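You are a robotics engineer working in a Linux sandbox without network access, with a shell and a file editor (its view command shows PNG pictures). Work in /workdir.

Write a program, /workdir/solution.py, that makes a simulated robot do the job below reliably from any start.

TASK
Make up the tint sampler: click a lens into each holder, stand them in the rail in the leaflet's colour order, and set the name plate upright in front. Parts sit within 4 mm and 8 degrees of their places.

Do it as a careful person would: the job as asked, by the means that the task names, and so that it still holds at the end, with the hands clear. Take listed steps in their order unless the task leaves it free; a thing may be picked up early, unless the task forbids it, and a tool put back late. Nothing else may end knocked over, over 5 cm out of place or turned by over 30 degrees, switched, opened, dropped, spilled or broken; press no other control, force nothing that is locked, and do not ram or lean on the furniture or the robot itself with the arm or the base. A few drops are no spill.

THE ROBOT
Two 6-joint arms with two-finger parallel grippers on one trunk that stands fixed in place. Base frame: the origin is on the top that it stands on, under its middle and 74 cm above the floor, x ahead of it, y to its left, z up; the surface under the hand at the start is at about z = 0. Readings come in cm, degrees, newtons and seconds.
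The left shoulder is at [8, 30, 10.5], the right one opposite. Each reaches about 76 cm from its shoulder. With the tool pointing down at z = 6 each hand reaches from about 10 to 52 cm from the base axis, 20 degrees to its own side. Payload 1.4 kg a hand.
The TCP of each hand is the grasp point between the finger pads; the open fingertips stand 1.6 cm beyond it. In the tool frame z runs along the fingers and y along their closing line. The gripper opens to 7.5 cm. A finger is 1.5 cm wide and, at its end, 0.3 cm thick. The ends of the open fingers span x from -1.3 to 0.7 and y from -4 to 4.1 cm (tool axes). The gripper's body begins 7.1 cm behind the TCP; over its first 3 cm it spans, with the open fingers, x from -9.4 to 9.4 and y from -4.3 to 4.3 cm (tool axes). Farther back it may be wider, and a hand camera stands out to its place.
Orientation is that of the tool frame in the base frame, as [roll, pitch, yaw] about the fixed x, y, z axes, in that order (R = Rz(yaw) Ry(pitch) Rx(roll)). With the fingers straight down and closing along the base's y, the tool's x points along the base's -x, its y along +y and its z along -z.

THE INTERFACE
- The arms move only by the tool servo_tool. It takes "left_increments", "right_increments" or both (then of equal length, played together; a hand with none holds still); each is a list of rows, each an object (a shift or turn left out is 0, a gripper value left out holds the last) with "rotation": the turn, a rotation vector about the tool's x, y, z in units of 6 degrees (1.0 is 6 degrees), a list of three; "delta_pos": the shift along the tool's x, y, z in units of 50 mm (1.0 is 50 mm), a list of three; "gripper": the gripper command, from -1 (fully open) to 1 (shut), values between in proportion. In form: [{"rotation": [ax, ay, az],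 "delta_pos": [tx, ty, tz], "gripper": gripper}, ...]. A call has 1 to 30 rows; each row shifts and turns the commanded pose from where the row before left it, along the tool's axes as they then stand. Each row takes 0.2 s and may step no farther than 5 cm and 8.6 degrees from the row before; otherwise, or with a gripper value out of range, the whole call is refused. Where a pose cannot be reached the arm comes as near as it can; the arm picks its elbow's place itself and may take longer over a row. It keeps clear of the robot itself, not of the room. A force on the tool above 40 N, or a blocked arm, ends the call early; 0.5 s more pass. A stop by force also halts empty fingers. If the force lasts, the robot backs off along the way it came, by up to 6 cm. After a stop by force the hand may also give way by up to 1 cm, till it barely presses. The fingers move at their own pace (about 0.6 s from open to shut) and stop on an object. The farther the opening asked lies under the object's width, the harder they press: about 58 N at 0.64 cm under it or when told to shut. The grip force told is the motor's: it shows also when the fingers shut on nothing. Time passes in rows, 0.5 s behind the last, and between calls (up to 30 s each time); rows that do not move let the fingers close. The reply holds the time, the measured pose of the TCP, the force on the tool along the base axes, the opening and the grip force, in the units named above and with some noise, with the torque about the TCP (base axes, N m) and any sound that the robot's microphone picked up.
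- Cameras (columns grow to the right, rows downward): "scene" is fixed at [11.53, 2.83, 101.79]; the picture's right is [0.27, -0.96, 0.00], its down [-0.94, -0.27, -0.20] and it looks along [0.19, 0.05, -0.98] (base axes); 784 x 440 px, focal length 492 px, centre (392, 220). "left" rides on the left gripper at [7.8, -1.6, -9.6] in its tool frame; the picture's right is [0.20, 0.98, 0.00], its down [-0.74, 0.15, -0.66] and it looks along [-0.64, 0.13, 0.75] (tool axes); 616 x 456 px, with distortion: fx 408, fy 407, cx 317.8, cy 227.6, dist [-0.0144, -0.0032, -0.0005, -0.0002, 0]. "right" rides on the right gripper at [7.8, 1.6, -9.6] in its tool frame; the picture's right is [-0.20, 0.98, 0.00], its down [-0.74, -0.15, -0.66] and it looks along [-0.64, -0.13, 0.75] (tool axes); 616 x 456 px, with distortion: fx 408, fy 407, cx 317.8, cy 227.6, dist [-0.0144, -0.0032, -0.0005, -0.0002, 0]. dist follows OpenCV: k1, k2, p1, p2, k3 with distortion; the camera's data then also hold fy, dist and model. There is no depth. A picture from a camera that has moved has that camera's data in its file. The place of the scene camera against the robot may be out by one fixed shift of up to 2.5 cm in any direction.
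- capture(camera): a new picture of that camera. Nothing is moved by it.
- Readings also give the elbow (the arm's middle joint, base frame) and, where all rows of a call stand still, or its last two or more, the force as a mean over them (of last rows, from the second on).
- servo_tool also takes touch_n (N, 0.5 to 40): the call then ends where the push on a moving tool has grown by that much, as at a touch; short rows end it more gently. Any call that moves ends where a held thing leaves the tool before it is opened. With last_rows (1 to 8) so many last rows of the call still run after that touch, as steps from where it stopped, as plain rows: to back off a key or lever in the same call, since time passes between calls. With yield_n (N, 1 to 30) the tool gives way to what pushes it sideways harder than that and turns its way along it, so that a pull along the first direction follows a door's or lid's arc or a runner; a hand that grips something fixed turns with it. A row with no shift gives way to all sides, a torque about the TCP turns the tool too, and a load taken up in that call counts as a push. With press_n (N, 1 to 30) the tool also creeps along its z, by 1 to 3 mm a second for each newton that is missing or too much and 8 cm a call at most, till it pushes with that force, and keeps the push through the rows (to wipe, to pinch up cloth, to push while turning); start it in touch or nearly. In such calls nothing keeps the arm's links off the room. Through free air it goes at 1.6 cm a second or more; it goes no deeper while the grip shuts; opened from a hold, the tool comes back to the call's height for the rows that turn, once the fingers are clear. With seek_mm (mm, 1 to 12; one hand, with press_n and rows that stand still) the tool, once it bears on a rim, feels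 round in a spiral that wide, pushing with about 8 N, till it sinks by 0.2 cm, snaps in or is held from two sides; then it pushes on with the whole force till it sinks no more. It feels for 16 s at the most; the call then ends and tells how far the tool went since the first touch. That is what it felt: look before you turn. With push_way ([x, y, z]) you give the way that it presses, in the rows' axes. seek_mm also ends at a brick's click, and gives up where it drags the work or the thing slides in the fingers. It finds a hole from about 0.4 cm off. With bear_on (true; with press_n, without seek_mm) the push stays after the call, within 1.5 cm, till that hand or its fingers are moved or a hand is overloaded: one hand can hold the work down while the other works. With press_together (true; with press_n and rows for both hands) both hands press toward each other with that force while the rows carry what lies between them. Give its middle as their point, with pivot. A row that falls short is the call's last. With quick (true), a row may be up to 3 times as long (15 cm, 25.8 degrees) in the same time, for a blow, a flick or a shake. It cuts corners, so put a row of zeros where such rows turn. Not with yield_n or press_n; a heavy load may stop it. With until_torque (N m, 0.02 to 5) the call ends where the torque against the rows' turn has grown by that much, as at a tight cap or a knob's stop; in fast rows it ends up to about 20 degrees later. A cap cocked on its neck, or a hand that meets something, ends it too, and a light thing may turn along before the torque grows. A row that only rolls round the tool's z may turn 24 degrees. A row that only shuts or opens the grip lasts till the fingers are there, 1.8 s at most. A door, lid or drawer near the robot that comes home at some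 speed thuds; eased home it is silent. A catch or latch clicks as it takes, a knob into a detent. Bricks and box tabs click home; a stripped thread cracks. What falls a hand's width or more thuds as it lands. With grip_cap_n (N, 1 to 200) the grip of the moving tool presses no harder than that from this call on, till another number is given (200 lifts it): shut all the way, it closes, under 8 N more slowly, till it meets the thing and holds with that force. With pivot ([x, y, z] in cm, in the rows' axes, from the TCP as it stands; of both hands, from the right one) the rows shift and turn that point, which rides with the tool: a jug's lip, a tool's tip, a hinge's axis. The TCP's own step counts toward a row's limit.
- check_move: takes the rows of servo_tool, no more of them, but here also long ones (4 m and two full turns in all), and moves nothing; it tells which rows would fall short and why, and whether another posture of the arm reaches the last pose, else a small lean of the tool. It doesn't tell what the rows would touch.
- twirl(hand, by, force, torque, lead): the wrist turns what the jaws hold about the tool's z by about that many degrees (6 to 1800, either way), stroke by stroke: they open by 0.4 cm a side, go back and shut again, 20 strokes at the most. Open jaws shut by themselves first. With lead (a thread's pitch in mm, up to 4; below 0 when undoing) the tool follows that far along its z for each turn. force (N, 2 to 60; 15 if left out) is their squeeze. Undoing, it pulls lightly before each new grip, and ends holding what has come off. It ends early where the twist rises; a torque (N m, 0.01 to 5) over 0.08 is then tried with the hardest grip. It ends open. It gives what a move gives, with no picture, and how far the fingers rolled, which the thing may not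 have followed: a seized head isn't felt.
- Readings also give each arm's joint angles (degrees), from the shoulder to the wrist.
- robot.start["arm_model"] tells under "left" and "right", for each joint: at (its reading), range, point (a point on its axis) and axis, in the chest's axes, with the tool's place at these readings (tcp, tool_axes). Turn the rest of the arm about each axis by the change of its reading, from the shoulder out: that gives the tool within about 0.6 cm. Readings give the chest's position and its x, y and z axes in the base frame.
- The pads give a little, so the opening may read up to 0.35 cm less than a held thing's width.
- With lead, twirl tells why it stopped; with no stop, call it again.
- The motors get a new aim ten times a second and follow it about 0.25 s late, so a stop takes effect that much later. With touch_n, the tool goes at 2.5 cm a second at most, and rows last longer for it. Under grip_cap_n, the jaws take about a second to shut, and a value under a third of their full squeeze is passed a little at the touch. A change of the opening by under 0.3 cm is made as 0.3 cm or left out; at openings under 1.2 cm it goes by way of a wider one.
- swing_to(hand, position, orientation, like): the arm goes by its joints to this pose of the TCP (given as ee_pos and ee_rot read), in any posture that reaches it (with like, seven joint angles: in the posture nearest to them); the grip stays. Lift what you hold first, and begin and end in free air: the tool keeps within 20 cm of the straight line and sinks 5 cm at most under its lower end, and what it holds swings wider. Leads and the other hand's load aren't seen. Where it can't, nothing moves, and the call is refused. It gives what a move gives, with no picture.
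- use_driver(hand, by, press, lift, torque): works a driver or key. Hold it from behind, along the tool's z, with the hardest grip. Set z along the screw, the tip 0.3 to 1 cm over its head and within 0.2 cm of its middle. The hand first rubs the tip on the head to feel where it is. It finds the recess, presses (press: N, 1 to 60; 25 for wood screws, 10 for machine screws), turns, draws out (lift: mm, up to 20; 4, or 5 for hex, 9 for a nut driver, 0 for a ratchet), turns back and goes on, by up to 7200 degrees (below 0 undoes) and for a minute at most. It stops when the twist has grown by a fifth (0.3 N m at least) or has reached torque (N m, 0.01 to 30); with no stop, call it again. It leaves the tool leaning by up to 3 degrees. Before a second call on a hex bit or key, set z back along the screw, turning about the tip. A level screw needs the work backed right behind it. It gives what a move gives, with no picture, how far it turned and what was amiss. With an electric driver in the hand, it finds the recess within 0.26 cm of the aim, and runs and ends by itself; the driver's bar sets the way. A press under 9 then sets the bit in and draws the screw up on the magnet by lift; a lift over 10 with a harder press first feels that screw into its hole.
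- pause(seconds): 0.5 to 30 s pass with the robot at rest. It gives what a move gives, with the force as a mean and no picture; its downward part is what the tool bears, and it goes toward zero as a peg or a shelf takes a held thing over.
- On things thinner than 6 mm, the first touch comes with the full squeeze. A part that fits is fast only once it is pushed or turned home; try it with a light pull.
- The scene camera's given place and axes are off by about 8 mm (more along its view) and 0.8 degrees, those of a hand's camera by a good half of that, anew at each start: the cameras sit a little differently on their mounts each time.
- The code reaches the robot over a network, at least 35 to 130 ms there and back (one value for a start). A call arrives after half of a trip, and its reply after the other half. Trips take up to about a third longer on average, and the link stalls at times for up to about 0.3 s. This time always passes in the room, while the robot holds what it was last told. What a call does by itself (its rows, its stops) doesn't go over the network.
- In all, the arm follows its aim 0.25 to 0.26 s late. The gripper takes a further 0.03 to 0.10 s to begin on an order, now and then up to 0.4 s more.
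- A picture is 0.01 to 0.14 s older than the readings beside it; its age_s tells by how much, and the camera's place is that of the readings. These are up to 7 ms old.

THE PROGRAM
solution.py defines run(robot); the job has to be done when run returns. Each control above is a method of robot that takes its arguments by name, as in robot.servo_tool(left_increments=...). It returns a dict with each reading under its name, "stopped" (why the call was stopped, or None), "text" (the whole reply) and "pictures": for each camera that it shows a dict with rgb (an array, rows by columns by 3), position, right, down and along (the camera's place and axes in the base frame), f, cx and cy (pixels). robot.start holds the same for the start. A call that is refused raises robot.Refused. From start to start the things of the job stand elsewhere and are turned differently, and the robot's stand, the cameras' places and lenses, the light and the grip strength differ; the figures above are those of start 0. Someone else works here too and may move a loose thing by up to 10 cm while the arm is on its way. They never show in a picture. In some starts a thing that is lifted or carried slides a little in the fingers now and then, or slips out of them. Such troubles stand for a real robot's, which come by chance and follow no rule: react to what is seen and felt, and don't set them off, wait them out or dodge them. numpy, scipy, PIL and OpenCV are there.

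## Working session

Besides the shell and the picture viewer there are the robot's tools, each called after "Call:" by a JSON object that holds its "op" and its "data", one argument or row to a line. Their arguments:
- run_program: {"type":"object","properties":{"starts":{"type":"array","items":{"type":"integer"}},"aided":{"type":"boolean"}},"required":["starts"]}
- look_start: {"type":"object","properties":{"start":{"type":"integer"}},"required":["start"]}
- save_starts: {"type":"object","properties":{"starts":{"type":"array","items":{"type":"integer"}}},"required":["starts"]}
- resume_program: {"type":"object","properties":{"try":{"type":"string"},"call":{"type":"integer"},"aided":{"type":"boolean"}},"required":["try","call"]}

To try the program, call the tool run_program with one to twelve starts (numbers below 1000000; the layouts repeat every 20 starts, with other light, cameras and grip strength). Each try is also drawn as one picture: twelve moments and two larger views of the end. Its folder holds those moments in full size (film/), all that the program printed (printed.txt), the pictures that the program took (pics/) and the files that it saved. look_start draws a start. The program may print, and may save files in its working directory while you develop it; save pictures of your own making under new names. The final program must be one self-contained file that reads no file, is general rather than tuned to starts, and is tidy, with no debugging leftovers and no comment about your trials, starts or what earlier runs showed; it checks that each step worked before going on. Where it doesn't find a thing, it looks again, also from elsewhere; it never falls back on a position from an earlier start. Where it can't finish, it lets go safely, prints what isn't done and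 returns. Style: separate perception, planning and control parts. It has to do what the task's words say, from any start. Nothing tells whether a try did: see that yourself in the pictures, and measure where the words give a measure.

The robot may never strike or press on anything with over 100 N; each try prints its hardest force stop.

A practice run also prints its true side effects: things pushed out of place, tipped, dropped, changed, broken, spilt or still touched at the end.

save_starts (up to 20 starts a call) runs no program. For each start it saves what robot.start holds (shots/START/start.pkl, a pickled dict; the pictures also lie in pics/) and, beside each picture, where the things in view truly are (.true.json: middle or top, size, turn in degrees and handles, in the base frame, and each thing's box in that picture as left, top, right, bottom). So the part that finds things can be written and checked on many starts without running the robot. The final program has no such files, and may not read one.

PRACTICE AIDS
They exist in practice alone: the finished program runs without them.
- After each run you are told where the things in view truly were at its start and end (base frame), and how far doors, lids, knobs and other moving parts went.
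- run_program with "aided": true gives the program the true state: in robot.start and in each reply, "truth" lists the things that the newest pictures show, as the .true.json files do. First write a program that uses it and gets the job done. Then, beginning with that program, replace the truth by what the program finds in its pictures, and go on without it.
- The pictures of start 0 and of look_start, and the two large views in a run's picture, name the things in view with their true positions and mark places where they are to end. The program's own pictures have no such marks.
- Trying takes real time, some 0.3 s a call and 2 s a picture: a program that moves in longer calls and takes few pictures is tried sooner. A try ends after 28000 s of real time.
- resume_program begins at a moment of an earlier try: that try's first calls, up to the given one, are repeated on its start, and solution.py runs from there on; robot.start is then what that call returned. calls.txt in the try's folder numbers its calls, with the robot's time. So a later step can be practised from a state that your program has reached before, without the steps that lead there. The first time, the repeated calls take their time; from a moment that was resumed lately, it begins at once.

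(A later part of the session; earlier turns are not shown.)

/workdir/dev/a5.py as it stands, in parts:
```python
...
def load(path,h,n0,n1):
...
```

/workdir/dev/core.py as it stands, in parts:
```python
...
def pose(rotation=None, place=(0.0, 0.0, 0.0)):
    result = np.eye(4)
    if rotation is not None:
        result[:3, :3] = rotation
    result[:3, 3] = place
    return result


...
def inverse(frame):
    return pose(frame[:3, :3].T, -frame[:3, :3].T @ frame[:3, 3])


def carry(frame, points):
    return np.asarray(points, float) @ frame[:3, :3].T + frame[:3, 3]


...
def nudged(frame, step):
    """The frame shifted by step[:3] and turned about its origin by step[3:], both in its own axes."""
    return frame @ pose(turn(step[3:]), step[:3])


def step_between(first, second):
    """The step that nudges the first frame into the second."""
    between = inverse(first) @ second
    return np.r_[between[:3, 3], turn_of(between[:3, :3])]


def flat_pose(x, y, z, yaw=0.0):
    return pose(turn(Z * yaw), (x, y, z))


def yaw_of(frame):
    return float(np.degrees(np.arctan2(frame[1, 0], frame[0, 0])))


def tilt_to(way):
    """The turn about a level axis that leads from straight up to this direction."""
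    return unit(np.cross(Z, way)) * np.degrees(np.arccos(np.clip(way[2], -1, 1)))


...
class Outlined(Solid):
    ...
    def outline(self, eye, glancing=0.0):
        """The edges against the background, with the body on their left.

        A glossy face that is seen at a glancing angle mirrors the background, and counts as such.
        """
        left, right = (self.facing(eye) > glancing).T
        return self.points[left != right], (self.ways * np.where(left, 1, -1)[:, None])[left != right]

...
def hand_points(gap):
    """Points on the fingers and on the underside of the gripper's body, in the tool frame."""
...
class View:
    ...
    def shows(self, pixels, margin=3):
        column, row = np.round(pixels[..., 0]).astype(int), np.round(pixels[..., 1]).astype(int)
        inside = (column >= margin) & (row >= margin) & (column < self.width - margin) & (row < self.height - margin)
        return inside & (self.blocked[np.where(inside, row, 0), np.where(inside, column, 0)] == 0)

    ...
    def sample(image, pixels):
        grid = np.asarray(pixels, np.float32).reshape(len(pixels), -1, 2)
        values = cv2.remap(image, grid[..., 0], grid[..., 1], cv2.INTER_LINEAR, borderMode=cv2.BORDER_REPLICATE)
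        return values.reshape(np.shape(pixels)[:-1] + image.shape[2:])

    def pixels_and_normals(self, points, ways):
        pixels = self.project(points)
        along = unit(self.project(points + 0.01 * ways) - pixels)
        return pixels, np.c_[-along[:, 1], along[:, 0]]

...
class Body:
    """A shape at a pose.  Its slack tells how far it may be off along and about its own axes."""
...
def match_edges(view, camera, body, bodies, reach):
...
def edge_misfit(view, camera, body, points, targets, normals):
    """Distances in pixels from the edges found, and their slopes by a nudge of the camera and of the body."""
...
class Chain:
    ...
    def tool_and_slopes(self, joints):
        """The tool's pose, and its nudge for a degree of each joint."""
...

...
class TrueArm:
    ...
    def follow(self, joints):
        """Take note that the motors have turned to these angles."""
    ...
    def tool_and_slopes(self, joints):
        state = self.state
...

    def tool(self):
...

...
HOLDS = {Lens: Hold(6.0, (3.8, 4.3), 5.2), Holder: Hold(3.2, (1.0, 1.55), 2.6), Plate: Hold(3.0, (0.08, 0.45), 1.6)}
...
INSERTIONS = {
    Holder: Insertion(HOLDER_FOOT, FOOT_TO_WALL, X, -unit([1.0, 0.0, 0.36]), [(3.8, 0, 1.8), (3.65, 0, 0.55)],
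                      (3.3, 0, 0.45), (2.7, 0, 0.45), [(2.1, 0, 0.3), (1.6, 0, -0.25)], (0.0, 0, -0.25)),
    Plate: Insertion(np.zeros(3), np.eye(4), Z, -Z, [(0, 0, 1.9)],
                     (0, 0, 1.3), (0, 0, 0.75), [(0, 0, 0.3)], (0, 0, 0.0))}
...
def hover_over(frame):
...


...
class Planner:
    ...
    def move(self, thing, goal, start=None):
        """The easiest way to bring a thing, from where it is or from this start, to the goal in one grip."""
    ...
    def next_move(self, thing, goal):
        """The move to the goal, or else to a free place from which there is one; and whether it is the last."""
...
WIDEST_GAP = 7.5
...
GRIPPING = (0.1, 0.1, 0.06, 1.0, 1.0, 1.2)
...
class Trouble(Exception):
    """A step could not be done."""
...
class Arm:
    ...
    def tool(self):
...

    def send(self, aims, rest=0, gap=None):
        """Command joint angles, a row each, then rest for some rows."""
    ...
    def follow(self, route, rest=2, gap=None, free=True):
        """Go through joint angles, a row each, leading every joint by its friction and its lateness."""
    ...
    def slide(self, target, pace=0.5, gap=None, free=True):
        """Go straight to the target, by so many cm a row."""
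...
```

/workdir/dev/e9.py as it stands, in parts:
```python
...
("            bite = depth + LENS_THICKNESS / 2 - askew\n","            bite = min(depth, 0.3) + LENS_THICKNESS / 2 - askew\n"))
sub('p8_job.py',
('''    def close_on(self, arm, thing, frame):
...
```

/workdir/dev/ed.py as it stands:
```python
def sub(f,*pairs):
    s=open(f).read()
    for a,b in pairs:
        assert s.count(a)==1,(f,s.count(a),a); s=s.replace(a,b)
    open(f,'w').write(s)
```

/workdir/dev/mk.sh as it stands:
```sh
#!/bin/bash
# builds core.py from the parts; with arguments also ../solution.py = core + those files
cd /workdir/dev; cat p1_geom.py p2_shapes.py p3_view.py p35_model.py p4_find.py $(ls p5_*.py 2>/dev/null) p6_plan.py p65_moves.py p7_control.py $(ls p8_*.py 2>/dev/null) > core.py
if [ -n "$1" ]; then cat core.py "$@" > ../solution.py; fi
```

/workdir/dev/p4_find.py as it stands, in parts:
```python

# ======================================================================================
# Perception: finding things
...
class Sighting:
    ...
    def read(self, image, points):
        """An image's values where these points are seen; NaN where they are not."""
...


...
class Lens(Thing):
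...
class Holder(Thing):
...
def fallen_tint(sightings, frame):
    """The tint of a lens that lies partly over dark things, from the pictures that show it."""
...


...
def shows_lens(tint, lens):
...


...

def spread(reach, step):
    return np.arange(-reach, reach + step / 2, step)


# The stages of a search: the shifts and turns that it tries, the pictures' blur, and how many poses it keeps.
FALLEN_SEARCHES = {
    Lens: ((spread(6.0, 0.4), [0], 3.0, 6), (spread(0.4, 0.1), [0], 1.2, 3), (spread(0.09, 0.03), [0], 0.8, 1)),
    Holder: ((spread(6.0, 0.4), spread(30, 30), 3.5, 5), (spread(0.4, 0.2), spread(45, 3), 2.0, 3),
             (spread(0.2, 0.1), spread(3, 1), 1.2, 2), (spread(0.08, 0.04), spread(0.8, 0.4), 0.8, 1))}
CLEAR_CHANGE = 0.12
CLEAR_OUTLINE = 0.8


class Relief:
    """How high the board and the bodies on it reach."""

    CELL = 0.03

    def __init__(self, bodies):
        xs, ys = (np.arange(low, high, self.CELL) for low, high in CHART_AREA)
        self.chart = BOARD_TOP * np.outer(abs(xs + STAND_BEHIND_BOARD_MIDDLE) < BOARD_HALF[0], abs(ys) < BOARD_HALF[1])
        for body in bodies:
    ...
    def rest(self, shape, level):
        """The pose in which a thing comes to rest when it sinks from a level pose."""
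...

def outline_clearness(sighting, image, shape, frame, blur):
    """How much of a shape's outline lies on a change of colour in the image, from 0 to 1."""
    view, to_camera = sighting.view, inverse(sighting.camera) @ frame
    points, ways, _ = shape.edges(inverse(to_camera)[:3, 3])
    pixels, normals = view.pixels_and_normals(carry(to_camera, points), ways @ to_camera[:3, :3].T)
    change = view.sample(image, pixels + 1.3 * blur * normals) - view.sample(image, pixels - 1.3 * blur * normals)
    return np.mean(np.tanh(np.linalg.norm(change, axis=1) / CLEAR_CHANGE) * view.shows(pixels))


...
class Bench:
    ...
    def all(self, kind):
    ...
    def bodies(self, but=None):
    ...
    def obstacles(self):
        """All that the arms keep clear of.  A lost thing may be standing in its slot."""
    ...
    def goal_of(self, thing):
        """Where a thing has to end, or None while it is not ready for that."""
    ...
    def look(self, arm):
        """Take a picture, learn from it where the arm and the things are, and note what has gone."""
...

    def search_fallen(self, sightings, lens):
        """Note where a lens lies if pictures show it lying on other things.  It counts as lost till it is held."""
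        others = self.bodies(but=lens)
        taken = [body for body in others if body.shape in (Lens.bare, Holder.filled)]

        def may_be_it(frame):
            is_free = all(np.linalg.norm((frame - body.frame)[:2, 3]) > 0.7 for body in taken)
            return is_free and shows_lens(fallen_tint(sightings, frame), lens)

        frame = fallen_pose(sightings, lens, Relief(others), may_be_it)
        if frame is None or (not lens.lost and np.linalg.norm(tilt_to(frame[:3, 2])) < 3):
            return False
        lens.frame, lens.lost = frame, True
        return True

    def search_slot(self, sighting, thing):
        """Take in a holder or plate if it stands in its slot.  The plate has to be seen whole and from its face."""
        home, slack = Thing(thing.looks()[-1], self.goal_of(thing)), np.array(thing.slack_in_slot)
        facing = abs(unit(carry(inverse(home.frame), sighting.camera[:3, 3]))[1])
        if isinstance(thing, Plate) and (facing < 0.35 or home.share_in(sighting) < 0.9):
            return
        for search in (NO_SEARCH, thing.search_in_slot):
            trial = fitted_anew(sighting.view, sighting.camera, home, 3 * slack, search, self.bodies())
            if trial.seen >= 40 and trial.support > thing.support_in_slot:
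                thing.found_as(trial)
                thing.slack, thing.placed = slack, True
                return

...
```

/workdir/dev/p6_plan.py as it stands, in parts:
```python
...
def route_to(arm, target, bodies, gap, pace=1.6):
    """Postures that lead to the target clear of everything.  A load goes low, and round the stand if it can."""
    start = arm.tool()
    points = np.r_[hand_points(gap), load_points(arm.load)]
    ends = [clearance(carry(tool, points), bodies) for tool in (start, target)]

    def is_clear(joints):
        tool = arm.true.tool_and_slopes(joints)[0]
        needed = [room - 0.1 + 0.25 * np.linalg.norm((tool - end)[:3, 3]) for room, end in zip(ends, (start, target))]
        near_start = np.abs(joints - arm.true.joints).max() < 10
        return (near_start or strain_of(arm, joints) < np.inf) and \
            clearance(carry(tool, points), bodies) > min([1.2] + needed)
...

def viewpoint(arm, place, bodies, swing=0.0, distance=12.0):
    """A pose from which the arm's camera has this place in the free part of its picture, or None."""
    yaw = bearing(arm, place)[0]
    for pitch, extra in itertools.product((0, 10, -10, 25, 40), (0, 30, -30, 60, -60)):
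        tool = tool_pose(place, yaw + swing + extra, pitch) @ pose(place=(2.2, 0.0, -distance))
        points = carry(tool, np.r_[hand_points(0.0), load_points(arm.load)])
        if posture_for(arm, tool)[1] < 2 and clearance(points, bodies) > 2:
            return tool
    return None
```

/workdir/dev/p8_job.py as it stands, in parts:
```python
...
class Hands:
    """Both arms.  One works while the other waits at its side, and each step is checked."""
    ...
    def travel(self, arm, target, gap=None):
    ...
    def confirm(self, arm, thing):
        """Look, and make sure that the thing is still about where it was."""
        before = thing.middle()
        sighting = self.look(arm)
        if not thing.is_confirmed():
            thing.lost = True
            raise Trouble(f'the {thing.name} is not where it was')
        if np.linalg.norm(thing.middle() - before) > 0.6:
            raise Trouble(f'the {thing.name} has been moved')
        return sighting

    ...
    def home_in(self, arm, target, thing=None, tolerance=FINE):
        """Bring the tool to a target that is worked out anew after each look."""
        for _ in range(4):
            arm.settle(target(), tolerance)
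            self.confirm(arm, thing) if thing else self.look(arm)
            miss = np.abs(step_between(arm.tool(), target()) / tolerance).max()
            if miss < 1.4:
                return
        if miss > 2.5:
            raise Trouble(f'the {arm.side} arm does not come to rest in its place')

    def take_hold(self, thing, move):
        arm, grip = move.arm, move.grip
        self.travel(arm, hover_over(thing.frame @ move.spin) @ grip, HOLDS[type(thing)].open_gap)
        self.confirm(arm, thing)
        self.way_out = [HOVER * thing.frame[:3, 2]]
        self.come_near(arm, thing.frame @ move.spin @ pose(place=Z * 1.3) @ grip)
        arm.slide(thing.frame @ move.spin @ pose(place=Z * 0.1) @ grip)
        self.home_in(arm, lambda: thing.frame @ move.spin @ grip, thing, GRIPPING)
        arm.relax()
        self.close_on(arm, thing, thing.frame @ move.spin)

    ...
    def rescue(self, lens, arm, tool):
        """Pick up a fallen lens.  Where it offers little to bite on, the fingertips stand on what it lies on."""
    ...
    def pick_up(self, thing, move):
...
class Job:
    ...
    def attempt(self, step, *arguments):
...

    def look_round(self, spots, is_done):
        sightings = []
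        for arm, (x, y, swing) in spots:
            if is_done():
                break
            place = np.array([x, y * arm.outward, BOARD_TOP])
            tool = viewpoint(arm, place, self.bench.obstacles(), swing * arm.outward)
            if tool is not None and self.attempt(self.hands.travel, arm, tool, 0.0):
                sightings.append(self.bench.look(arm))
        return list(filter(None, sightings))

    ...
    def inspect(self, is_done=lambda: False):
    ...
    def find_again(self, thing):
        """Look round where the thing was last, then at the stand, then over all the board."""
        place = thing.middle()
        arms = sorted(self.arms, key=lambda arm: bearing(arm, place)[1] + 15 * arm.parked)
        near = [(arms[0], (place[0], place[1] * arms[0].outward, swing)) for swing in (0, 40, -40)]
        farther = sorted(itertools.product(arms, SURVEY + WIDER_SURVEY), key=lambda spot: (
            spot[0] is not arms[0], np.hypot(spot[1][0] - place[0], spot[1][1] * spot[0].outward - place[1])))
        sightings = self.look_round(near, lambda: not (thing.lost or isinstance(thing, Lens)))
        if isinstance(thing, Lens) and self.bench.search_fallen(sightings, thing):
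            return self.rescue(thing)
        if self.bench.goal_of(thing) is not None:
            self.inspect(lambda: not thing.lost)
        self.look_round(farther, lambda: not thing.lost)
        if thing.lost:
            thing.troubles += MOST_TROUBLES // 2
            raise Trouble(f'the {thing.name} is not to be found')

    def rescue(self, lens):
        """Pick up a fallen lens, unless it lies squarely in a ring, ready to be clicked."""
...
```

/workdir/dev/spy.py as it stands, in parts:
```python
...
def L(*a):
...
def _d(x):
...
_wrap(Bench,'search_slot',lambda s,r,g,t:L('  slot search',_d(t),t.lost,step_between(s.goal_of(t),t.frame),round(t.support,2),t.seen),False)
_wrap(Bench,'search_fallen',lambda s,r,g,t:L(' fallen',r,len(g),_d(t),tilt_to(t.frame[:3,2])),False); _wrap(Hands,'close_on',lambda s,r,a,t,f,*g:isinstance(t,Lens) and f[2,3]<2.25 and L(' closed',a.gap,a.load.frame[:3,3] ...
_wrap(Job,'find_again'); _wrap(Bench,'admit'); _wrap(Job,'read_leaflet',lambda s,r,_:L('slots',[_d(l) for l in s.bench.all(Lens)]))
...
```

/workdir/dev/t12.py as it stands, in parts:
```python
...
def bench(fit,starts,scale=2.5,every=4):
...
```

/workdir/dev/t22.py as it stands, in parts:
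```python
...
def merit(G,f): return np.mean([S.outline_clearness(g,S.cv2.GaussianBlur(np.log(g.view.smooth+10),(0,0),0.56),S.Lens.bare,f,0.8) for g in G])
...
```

```bash
cd /workdir/dev; cat > e11.py <<'EOF'
from ed import sub
s=open('p4_find.py').read()
a=s.index('def spread('); b=s.index('class Relief')
s=s[:a]+'''def spread(reach, step):
    return np.arange(-reach, reach + step / 2, step)


# The stages of a search: the shifts and turns that it tries, the pictures' blur, and how many poses it keeps.
LENS_SEARCH = ((spread(6.0, 0.4), [0], 3.0, 6), (spread(0.4, 0.1), [0], 1.2, 3), (spread(0.09, 0.03), [0], 0.8, 1))
HOLDER_SEARCH = ((spread(6.0, 0.4), spread(24, 12), 3.5, 6), (spread(0.4, 0.2), spread(45, 3), 2.5, 4))
OFF_ITS_REST = np.array([0.1, 0.1, 0.05, 1.5, 1.0, 1.0])


'''+s[b:]
a=s.index('def outline_clearness'); b=s.index('# ======',a)
s=s[:a]+'''def outline_changes(sighting, image, shape, frame, blur):
    """How an image changes outward across a shape's outline, at each point of it; zero where that is not seen."""
    view, to_camera = sighting.view, inverse(sighting.camera) @ frame
    points, ways, _ = shape.edges(inverse(to_camera)[:3, 3])
    pixels, normals = view.pixels_and_normals(carry(to_camera, points), ways @ to_camera[:3, :3].T)
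    change = view.sample(image, pixels + 1.3 * blur * normals) - view.sample(image, pixels - 1.3 * blur * normals)
    return change * view.shows(pixels)[:, None]


def poses_of_rest(sightings, thing, relief, stages, clearness, may_be_it):
    """The poses of rest, near where a thing was last, in which the pictures show its outline; each with its merit."""
    found = [(0.0, thing.frame)]
    for shifts, turns, blur, keep in stages:
        images = [cv2.GaussianBlur(np.log(sighting.view.smooth + 10), (0, 0), 0.7 * blur) for sighting in sightings]
        steps, peaks = np.array(list(itertools.product(shifts, shifts, [0.0], turns))), []
        for _, seed in found:
            frames = [relief.rest(thing.shape, flat_pose(*step)) for step in steps + [*seed[:3, 3], yaw_of(seed)]]
            merits = np.mean([[np.tanh(clearness(outline_changes(sighting, image, thing.shape, frame, blur))).mean()
                               for frame in frames] for sighting, image in zip(sightings, images)], axis=0)
            highest = ndimage.maximum_filter(merits.reshape(len(shifts), len(shifts), -1), 3).ravel()
            peaks += [(merits[i], frames[i]) for i in np.flatnonzero(merits == highest)]
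        found = [peak for peak in sorted(peaks, key=lambda peak: -peak[0]) if may_be_it(peak[1])][:keep]
    return found


def fit_in_all(sightings, shape, start, hiders):
    """How many of a shape's edge points can be laid on edges in these pictures, what share that is, and the pose."""
    def misfits(step):
        body.frame = nudged(start, step)
        edges = [edge_misfit(sighting.view, sighting.camera, body, *match)[0] for sighting, match in matches]
        return np.concatenate(edges + [step / OFF_ITS_REST])

    body, step = Body(shape, start), np.zeros(6)
    for reach in (6, 4, 3, 2):
        matches, seen = [], 0
        for sighting in sightings:
            matches.append((sighting, match_edges(sighting.view, sighting.camera, body, hiders, reach)))
            seen += body.seen
        step = least_squares(misfits, step, loss='cauchy', f_scale=0.3 * reach).x
        fitting = np.sum(np.abs(misfits(step)[:-6]) < 1.5)
    return fitting, fitting / max(seen, 1), body.frame


def is_apart(frame, bodies):
    return all(np.linalg.norm((frame - body.frame)[:2, 3]) > 0.7 for body in bodies)


def fallen_lens(sightings, lens, others):
    """The pose of a lens that may be leaning on other things, or None.  Any change of colour marks its outline."""
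    taken = [body for body in others if body.shape in (Lens.bare, Holder.filled)]
    found = poses_of_rest(sightings, lens, Relief(others), LENS_SEARCH, lambda change: np.linalg.norm(change, axis=1) / 0.12,
                          lambda frame: is_apart(frame, taken) and shows_lens(fallen_tint(sightings, frame), lens))
    return next((frame for merit, frame in found if merit > 0.8), None)


def fallen_holder(sightings, holder, others):
    """The pose of a holder that may be leaning on other things, or None.  Board and wood are both redder than it."""
    taken = [body for body in others if isinstance(body, Holder)]
    found = poses_of_rest(sightings, holder, Relief(others), HOLDER_SEARCH, lambda change: change[:, 0] / 0.25,
                          lambda frame: is_apart(frame, taken))
    fits = [fit_in_all(sightings, holder.shape, frame, others) for _, frame in found]
    fitting, share, frame = max(fits, key=lambda fit: fit[0], default=(0, 0.0, None))
    return frame if fitting > 100 and share > 0.5 else None


'''+s[b:]
a=s.index('    def search_fallen'); b=s.index('    def search_slot')
s=s[:a]+'''    def search_fallen(self, sightings, thing):
        """Note where a lens or holder lies if pictures show it on other things.  It counts as lost till it is held."""
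        find = fallen_lens if isinstance(thing, Lens) else fallen_holder
        frame = find(sightings, thing, self.bodies(but=thing)) if sightings else None
        if frame is None or (not thing.lost and np.linalg.norm(tilt_to(frame[:3, 2])) < 3):
            return False
        thing.frame, thing.lost, thing.placed = frame, True, False
        return True

'''+s[b:]
open('p4_find.py','w').write(s)
sub('p6_plan.py',("def viewpoint(arm, place, bodies, swing=0.0, distance=12.0):","def viewpoint(arm, place, bodies, swing, gap=0.0):"),
("pose(place=(2.2, 0.0, -distance))","pose(place=(2.2 + 0.3 * gap, 0.0, -12.0))"),("hand_points(0.0), load_points","hand_points(gap), load_points"))
sub('p8_job.py',("    def look_round(self, spots, is_done):\n","    def look_round(self, spots, is_done, gap=0.0):\n"),
("swing * arm.outward)\n            if tool is not None and self.attempt(self.hands.travel, arm, tool, 0.0):\n                sight","swing * arm.outward, gap)\n            if tool is not None and self.attempt(self.hands.travel, arm, tool, gap):\n                sight"),
('''        sightings = self.look_round(near, lambda: not (thing.lost or isinstance(thing, Lens)))
        if isinstance(thing, Lens) and self.bench.search_fallen(sightings, thing):
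            return self.rescue(thing)
        if self.bench.goal_of(thing) is not None:
            self.inspect(lambda: not thing.lost)
''','''        sightings = self.look_round(near, lambda: not (thing.lost or isinstance(thing, Lens)), WIDEST_GAP)
        goal = self.bench.goal_of(thing)
        if goal is not None:
            self.inspect(lambda: not thing.lost)
        if isinstance(thing, Lens) and self.bench.search_fallen(sightings, thing):
            return self.rescue(thing)
        if isinstance(thing, Holder) and thing.clicked and thing.lost and self.bench.search_fallen(sightings, thing):
            return self.hands.pick_up(thing, self.planner.next_move(thing, goal)[0])
'''),
('''        arm, grip = move.arm, move.grip
        self.travel(arm, hover_over(thing.frame @ move.spin) @ grip, HOLDS[type(thing)].open_gap)
        self.confirm(arm, thing)
''','''        arm, grip, watched = move.arm, move.grip, None if thing.lost else thing
        self.travel(arm, hover_over(thing.frame @ move.spin) @ grip, HOLDS[type(thing)].open_gap)
        self.confirm(arm, watched)
'''),
("lambda: thing.frame @ move.spin @ grip, thing, GRIPPING)","lambda: thing.frame @ move.spin @ grip, watched, GRIPPING)"),
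('''        """Look, and make sure that the thing is still about where it was."""
''','''        """Look, and make sure that the thing, if there is one, is still about where it was."""
        if thing is None:
            return self.look(arm)
'''),
("            self.confirm(arm, thing) if thing else self.look(arm)\n","            self.confirm(arm, thing)\n"))
sub('spy.py',("lambda s,r,a,t,f,*g:isinstance(t,Lens) and f[2,3]<2.25 and","lambda s,r,a,t,f,*g:(f[2,3]<2.25 if isinstance(t,Lens) else f[2,2]<0.999) and"))
open('spy.py','a').write('''_fia=fit_in_all
def fit_in_all(g,sh,f,h):
    r=_fia(g,sh,f,h); L('   candidate',r[0],round(r[1],2),_d(r[2]),tilt_to(r[2][:3,2]),step_between(f,r[2])); return r
''')
EOF
python3 e11.py; cat > holdrop.py <<'EOF'

# practice only: let each holder fall once on its way, to try the recovery
_rng=None; _dropped=set()
def _carry_over(s,arm,goal):
    global _rng
    _rng=_rng or np.random.default_rng(int(abs(_spy.start['left_ee_pos'][2])*1000))
    t=s.bench.held; route=route_to(arm,hover_over(goal)@inverse(arm.load.frame),s.bench.obstacles(),arm.gap)
    if t.name=='holder' and id(t) not in _dropped and not any(x.lost for x in s.bench.things):
        _dropped.add(id(t))
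        P=np.array([arm.tool()[:3,3]]+[arm.true.tool_and_slopes(j)[0][:3,3] for j in route]); D=np.cumsum(np.linalg.norm(np.diff(P,axis=0),axis=1))
        u=_rng.uniform(0.15,1.12); k=int(min(len(route),np.searchsorted(D,u*D[-1])+1))
        arm.follow(route[:k])
        if u>1: arm.slide(goal@pose(place=INSERTIONS[Holder].approach[int(u>1.06)])@inverse(arm.load.frame)); s.way_out=[2*goal[:3,2]]
        L('DROP',_d(t),'at',_d(arm.tool()@arm.load.frame),'path',round(100*u))
        arm.send([],3,HOLDS[type(t)].open_gap); arm.send([],3,0.0)
        raise Trouble('dropped on purpose')
    s.travel(arm,hover_over(goal)@inverse(arm.load.frame))
Hands.carry_over=_carry_over
_pr=print
def print(*a):
    if 'on purpose' in a[0] or 'enough' in a[0]: L('PRINT',*a)
    else: _pr(*a)
EOF
./mk.sh spy.py holdrop.py; python3 -c "import core"
```

```text
(no output)
```

Call:
{"op": "run_program", "data": {
  "starts": [260,261,262,263],
  "aided": true
}}

```text
start 260: the program ran to its end; ended at 1857 s after 817 calls; force stops 0; side effects: none; picture: runs/031_start260/film.png
truly, at the start (base frame, cm): black lens holder middle [28.7, 32.1, 1.3], turned -87.0 degrees; black lens holder middle [28.7, 24.0, 1.3], turned -94.0 degrees; black lens holder middle [28.7, 15.3, 1.3], turned -88.0 degrees; black lens holder middle [28.7, 7.0, 1.3], turned -90.0 degrees; black lens holder middle [28.7, -1.3, 1.3], turned -93.0 degrees; black lens holder middle [28.7, -10.0, 1.3], turned -86.0 degrees; cream name plate middle [28.5, -27.5, 2.6], turned 0.0 degrees; yellow lens middle [46.0, 41.5, 2.3], turned -90.0 degrees; orange lens middle [46.0, -20.0, 2.3], turned -90.0 degrees; pink lens middle [38.5, 34.0, 2.3], turned -90.0 degrees; purple lens middle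 [38.5, -27.5, 2.3], turned -90.0 degrees; blue lens middle [46.0, 34.0, 2.3], turned -90.0 degrees; green lens middle [38.5, -20.0, 2.3], turned -90.0 degrees; grey lens middle [38.5, 41.5, 2.3], turned -90.0 degrees; oak sample stand middle [43.5, 7.0, 3.5], turned -90.0 degrees; lens sample board middle [36.0, 7.0, 1.1], turned -90.0 degrees
truly, at the end (base frame, cm): black lens holder middle [50.1, 24.5, 3.0], turned -91.0 degrees; black lens holder middle [46.5, 12.8, 7.4], turned -90.0 degrees; black lens holder middle [46.5, 1.2, 7.4], turned -90.0 degrees; black lens holder middle [46.5, -10.4, 7.4], turned -90.0 degrees; black lens holder middle [46.5, 18.6, 7.4], turned -90.0 degrees; black lens holder middle [46.5, -4.6, 7.4], turned -90.0 degrees; black lens holder middle [46.5, 7.0, 7.4], turned -90.0 degrees; cream name plate middle [39.5, 7.1, 4.2], turned 90.0 degrees; yellow lens middle [52.6, 24.5, 1.9], turned -101.0 degrees; orange lens middle [48.3, 18.6, 9.5], turned -61.0 degrees; pink lens middle [48.3, 12.8, 9.5], turned -101.0 degrees; purple lens middle [48.3, 7.0, 9.5], turned -74.0 degrees; blue lens middle [48.3, 1.2, 9.5], turned -118.0 degrees; green lens middle [48.3, -4.6, 9.5], turned -77.0 degrees; grey lens middle [48.3, -10.4, 9.5], turned -142.0 degrees; lens sample board middle [36.0, 7.0, 1.1], turned -90.0 degrees
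[301] Trouble: no arm can bring the holder to its place.
[323] Trouble: no arm can bring the holder to its place.
[345] Trouble: no arm can bring the holder to its place.
[367] Trouble: no arm can bring the holder to its place.
[389] Trouble: no arm can bring the holder to its place.
[411] Trouble: no arm can bring the holder to its place.
[817] Not done: 1 holders are not in the rail.

start 261: the program ran to its end; ended at 1495 s after 787 calls; force stops 0; side effects: none; picture: runs/031_start261/film.png
truly, at the start (base frame, cm): black lens holder middle [28.7, 22.1, 1.3], turned -87.0 degrees; black lens holder middle [28.7, 14.0, 1.3], turned -94.0 degrees; black lens holder middle [28.7, -3.0, 1.3], turned -90.0 degrees; black lens holder middle [28.7, -11.3, 1.3], turned -93.0 degrees; black lens holder middle [28.7, -20.0, 1.3], turned -86.0 degrees; black lens holder middle [28.7, -28.1, 1.3], turned -92.0 degrees; cream name plate middle [28.5, -37.5, 2.6], turned 0.0 degrees; yellow lens middle [46.0, 31.5, 2.3], turned -90.0 degrees; orange lens middle [46.0, -30.0, 2.3], turned -90.0 degrees; pink lens middle [38.5, 24.0, 2.3], turned -90.0 degrees; purple lens middle [38.5, -37.5, 2.3], turned -90.0 degrees; blue lens middle [46.0, 24.0, 2.3], turned -90.0 degrees; green lens middle [38.5, -30.0, 2.3], turned -90.0 degrees; grey lens middle [38.5, 31.5, 2.3], turned -90.0 degrees; oak sample stand middle [43.5, -3.0, 3.5], turned -90.0 degrees; lens sample board middle [36.0, -3.0, 1.1], turned -90.0 degrees
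truly, at the end (base frame, cm): black lens holder middle [46.5, 2.8, 7.4], turned -90.0 degrees; black lens holder middle [46.5, 14.4, 7.4], turned -90.0 degrees; black lens holder middle [46.5, -20.4, 7.4], turned -90.0 degrees; black lens holder middle [46.5, -8.8, 7.4], turned -90.0 degrees; black lens holder middle [46.5, -3.0, 7.4], turned -90.0 degrees; black lens holder middle [53.6, -17.2, 1.4], turned -115.0 degrees; black lens holder middle [46.5, 8.6, 7.4], turned -90.0 degrees; cream name plate middle [39.4, -3.0, 4.2], turned 90.0 degrees; yellow lens middle [48.2, 14.4, 9.5], turned -116.0 degrees; orange lens middle [48.2, 8.6, 9.5], turned -86.0 degrees; pink lens middle [48.2, 2.8, 9.5], turned -98.0 degrees; purple lens middle [48.2, -3.0, 9.5], turned -46.0 degrees; blue lens middle [48.2, -8.8, 9.5], turned -127.0 degrees; grey lens middle [48.2, -20.4, 9.5], turned -132.0 degrees; brown divider middle [36.5, -45.2, -18.7], turned 0.0 degrees; lens sample board middle [36.0, -3.0, 1.1], turned -90.0 degrees
[408] Trouble: the holder is not to be found.
[493] Trouble: the holder is not to be found.
[599] Trouble: the holder does not go into its slot.
[787] Not done: 1 holders are not in the rail.

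start 262: the program ran to its end; ended at 1600 s after 806 calls; force stops 0; side effects: none; picture: runs/031_start262/film.png
truly, at the start (base frame, cm): black lens holder middle [28.7, 14.0, 1.3], turned -94.0 degrees; black lens holder middle [28.7, 5.3, 1.3], turned -88.0 degrees; black lens holder middle [28.7, -3.0, 1.3], turned -90.0 degrees; black lens holder middle [28.7, -11.3, 1.3], turned -93.0 degrees; black lens holder middle [28.7, -20.0, 1.3], turned -86.0 degrees; black lens holder middle [28.7, -28.1, 1.3], turned -92.0 degrees; cream name plate middle [28.5, -37.5, 2.6], turned 0.0 degrees; yellow lens middle [46.0, 31.5, 2.3], turned -90.0 degrees; orange lens middle [46.0, -30.0, 2.3], turned -90.0 degrees; pink lens middle [38.5, 24.0, 2.3], turned -90.0 degrees; purple lens middle [38.5, -37.5, 2.3], turned -90.0 degrees; blue lens middle [46.0, 24.0, 2.3], turned -90.0 degrees; green lens middle [38.5, -30.0, 2.3], turned -90.0 degrees; grey lens middle [38.5, 31.5, 2.3], turned -90.0 degrees; oak sample stand middle [43.5, -3.0, 3.5], turned -90.0 degrees; lens sample board middle [36.0, -3.0, 1.1], turned -90.0 degrees
truly, at the end (base frame, cm): black lens holder middle [46.5, 2.8, 7.4], turned -90.0 degrees; black lens holder middle [46.5, 14.4, 7.4], turned -90.0 degrees; black lens holder middle [46.5, -20.4, 7.4], turned -90.0 degrees; black lens holder middle [46.5, -8.8, 7.4], turned -90.0 degrees; black lens holder middle [46.5, -3.0, 7.4], turned -90.0 degrees; black lens holder middle [46.5, -14.6, 7.4], turned -90.0 degrees; black lens holder middle [46.5, 8.6, 7.4], turned -90.0 degrees; cream name plate middle [39.5, -3.1, 4.2], turned 90.0 degrees; yellow lens middle [48.2, 14.4, 9.5], turned -113.0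 degrees; orange lens middle [48.2, 8.6, 9.5], turned -86.0 degrees; pink lens middle [48.2, 2.8, 9.5], turned -96.0 degrees; purple lens middle [48.2, -3.0, 9.5], turned -46.0 degrees; blue lens middle [48.3, -8.8, 9.5], turned -126.0 degrees; green lens middle [48.3, -14.6, 9.5], turned -77.0 degrees; grey lens middle [48.3, -20.3, 9.5], turned -130.0 degrees; lens sample board middle [36.0, -3.0, 1.1], turned -90.0 degrees
[806] The tint sampler is made up.

start 263: the program ran to its end; ended at 2142 s after 1123 calls; force stops 0; side effects: none; picture: runs/031_start263/film.png
truly, at the start (base frame, cm): black lens holder middle [23.7, 27.1, 1.3], turned -87.0 degrees; black lens holder middle [23.7, 19.0, 1.3], turned -94.0 degrees; black lens holder middle [23.7, 10.3, 1.3], turned -88.0 degrees; black lens holder middle [23.7, 2.0, 1.3], turned -90.0 degrees; black lens holder middle [23.7, -6.3, 1.3], turned -93.0 degrees; black lens holder middle [23.7, -23.1, 1.3], turned -92.0 degrees; cream name plate middle [23.5, -32.5, 2.6], turned 0.0 degrees; yellow lens middle [41.0, 36.5, 2.3], turned -90.0 degrees; orange lens middle [41.0, -25.0, 2.3], turned -90.0 degrees; pink lens middle [33.5, 29.0, 2.3], turned -90.0 degrees; purple lens middle [33.5, -32.5, 2.3], turned -90.0 degrees; blue lens middle [41.0, 29.0, 2.3], turned -90.0 degrees; green lens middle [33.5, -25.0, 2.3], turned -90.0 degrees; grey lens middle [33.5, 36.5, 2.3], turned -90.0 degrees; tint sampler leaflet middle [58.6, 11.5, 13.3], turned -93.0 degrees; oak sample stand middle [38.5, 2.0, 3.5], turned -90.0 degrees
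truly, at the end (base frame, cm): black lens holder middle [41.5, -3.8, 7.4], turned -90.0 degrees; black lens holder middle [41.5, 19.4, 7.4], turned -90.0 degrees; black lens holder middle [41.5, 7.8, 7.4], turned -90.0 degrees; black lens holder middle [41.5, -15.4, 7.4], turned -90.0 degrees; black lens holder middle [41.5, 13.6, 7.4], turned -90.0 degrees; black lens holder middle [41.5, 2.0, 7.4], turned -90.0 degrees; black lens holder middle [41.5, -9.6, 7.4], turned -90.0 degrees; cream name plate middle [34.5, 2.1, 4.2], turned 90.0 degrees; yellow lens middle [43.2, 19.4, 9.5], turned -116.0 degrees; orange lens middle [43.2, 13.6, 9.5], turned -56.0 degrees; pink lens middle [43.2, 7.8, 9.5], turned -125.0 degrees; purple lens middle [43.2, 2.0, 9.5], turned -61.0 degrees; blue lens middle [43.2, -3.8, 9.5], turned -95.0 degrees; green lens middle [43.2, -9.6, 9.5], turned -83.0 degrees; grey lens middle [43.2, -15.4, 9.5], turned -151.0 degrees; lens sample board middle [31.0, 2.0, 1.1], turned -90.0 degrees
[422] Trouble: the holder has slid in the fingers.
[453] Trouble: the holder does not go into its slot.
[474] Trouble: the holder does not go into its slot.
[576] Trouble: the right arm does not come to rest in its place.
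[928] Trouble: the holder is not to be found.
[1123] The tint sampler is made up.
```

```bash
cd /workdir; ls; ls dev; cat dev/mk.sh; wc -l dev/p*.py
```

```text
bak016
bak017
bak024
bak025
bak026
dev
pics
runs
shots
solution.py
start0
a1.py
a2.py
a4.py
a5.py
aims.py
ba1.py
bak015
cam0.py
caps.py
cl.py
core.py
core026.py
d1.pkl
d1.py
d1q.pkl
d1s.pkl
d2.py
d3.py
dbg.py
drop.py
drops.py
ds.py
e1.py
e10.py
e11.py
e2.py
e3.py
e4.py
e5.py
e6.py
e7.py
e8.py
e9.py
ed.py
f1.py
f2.py
f3.py
fingers.pkl
fr.pkl
fr.py
fr2.py
g1.py
g2.py
g3.py
g4.py
g5.py
g6.py
g7.py
g8.py
h1.py
hm.py
holdrop.py
i1.py
ins.py
jt.py
k1.py
k2.py
k3.py
k4.py
k5.py
k6.py
keep.py
lean.py
lg.sh
li.py
lib0.py
m1.png
m2.png
m207.png
mk.sh
mkres.sh
mont.py
o1.txt
o2.txt
only_plate.py
ov.py
ov0.png
ov12.png
ov18.png
ov6.png
p1_geom.py
p2_shapes.py
p35_model.py
p3_view.py
p4_find.py
p5_leaflet.py
p65_moves.py
p6_plan.py
p7_control.py
p8_job.py
pc.py
pl.sh
probe.py
r11.pkl
replay.py
resume.py
ringcases.py
ringdrop.py
rm.py
rm2.py
rp.py
rp2.py
spy.py
state.py
t1.py
t10.py
t11.py
t12.py
t13.py
t14.py
t15.py
t16.py
t17.py
t18.py
t19.py
t2.py
t20.py
t21.py
t22.py
t23.py
t24.py
t25.py
t3.py
t4.py
t5.py
t6.py
t7.py
t8.py
t9.py
tiltdata.py
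tints027.pkl
tints030.pkl
tr.py
tt.py
v0.py
v1.py
v2.py
x0.py
z.png
zm.py
zoom.py
#!/bin/bash
# builds core.py from the parts; with arguments also ../solution.py = core + those files
cd /workdir/dev; cat p1_geom.py p2_shapes.py p3_view.py p35_model.py p4_find.py $(ls p5_*.py 2>/dev/null) p6_plan.py p65_moves.py p7_control.py $(ls p8_*.py 2>/dev/null) > core.py
if [ -n "$1" ]; then cat core.py "$@" > ../solution.py; fi
    95 dev/p1_geom.py
   408 dev/p2_shapes.py
   157 dev/p35_model.py
   257 dev/p3_view.py
   571 dev/p4_find.py
    58 dev/p5_leaflet.py
   215 dev/p65_moves.py
   137 dev/p6_plan.py
   245 dev/p7_control.py
   504 dev/p8_job.py
    27 dev/pc.py
    10 dev/probe.py
  2684 total
```

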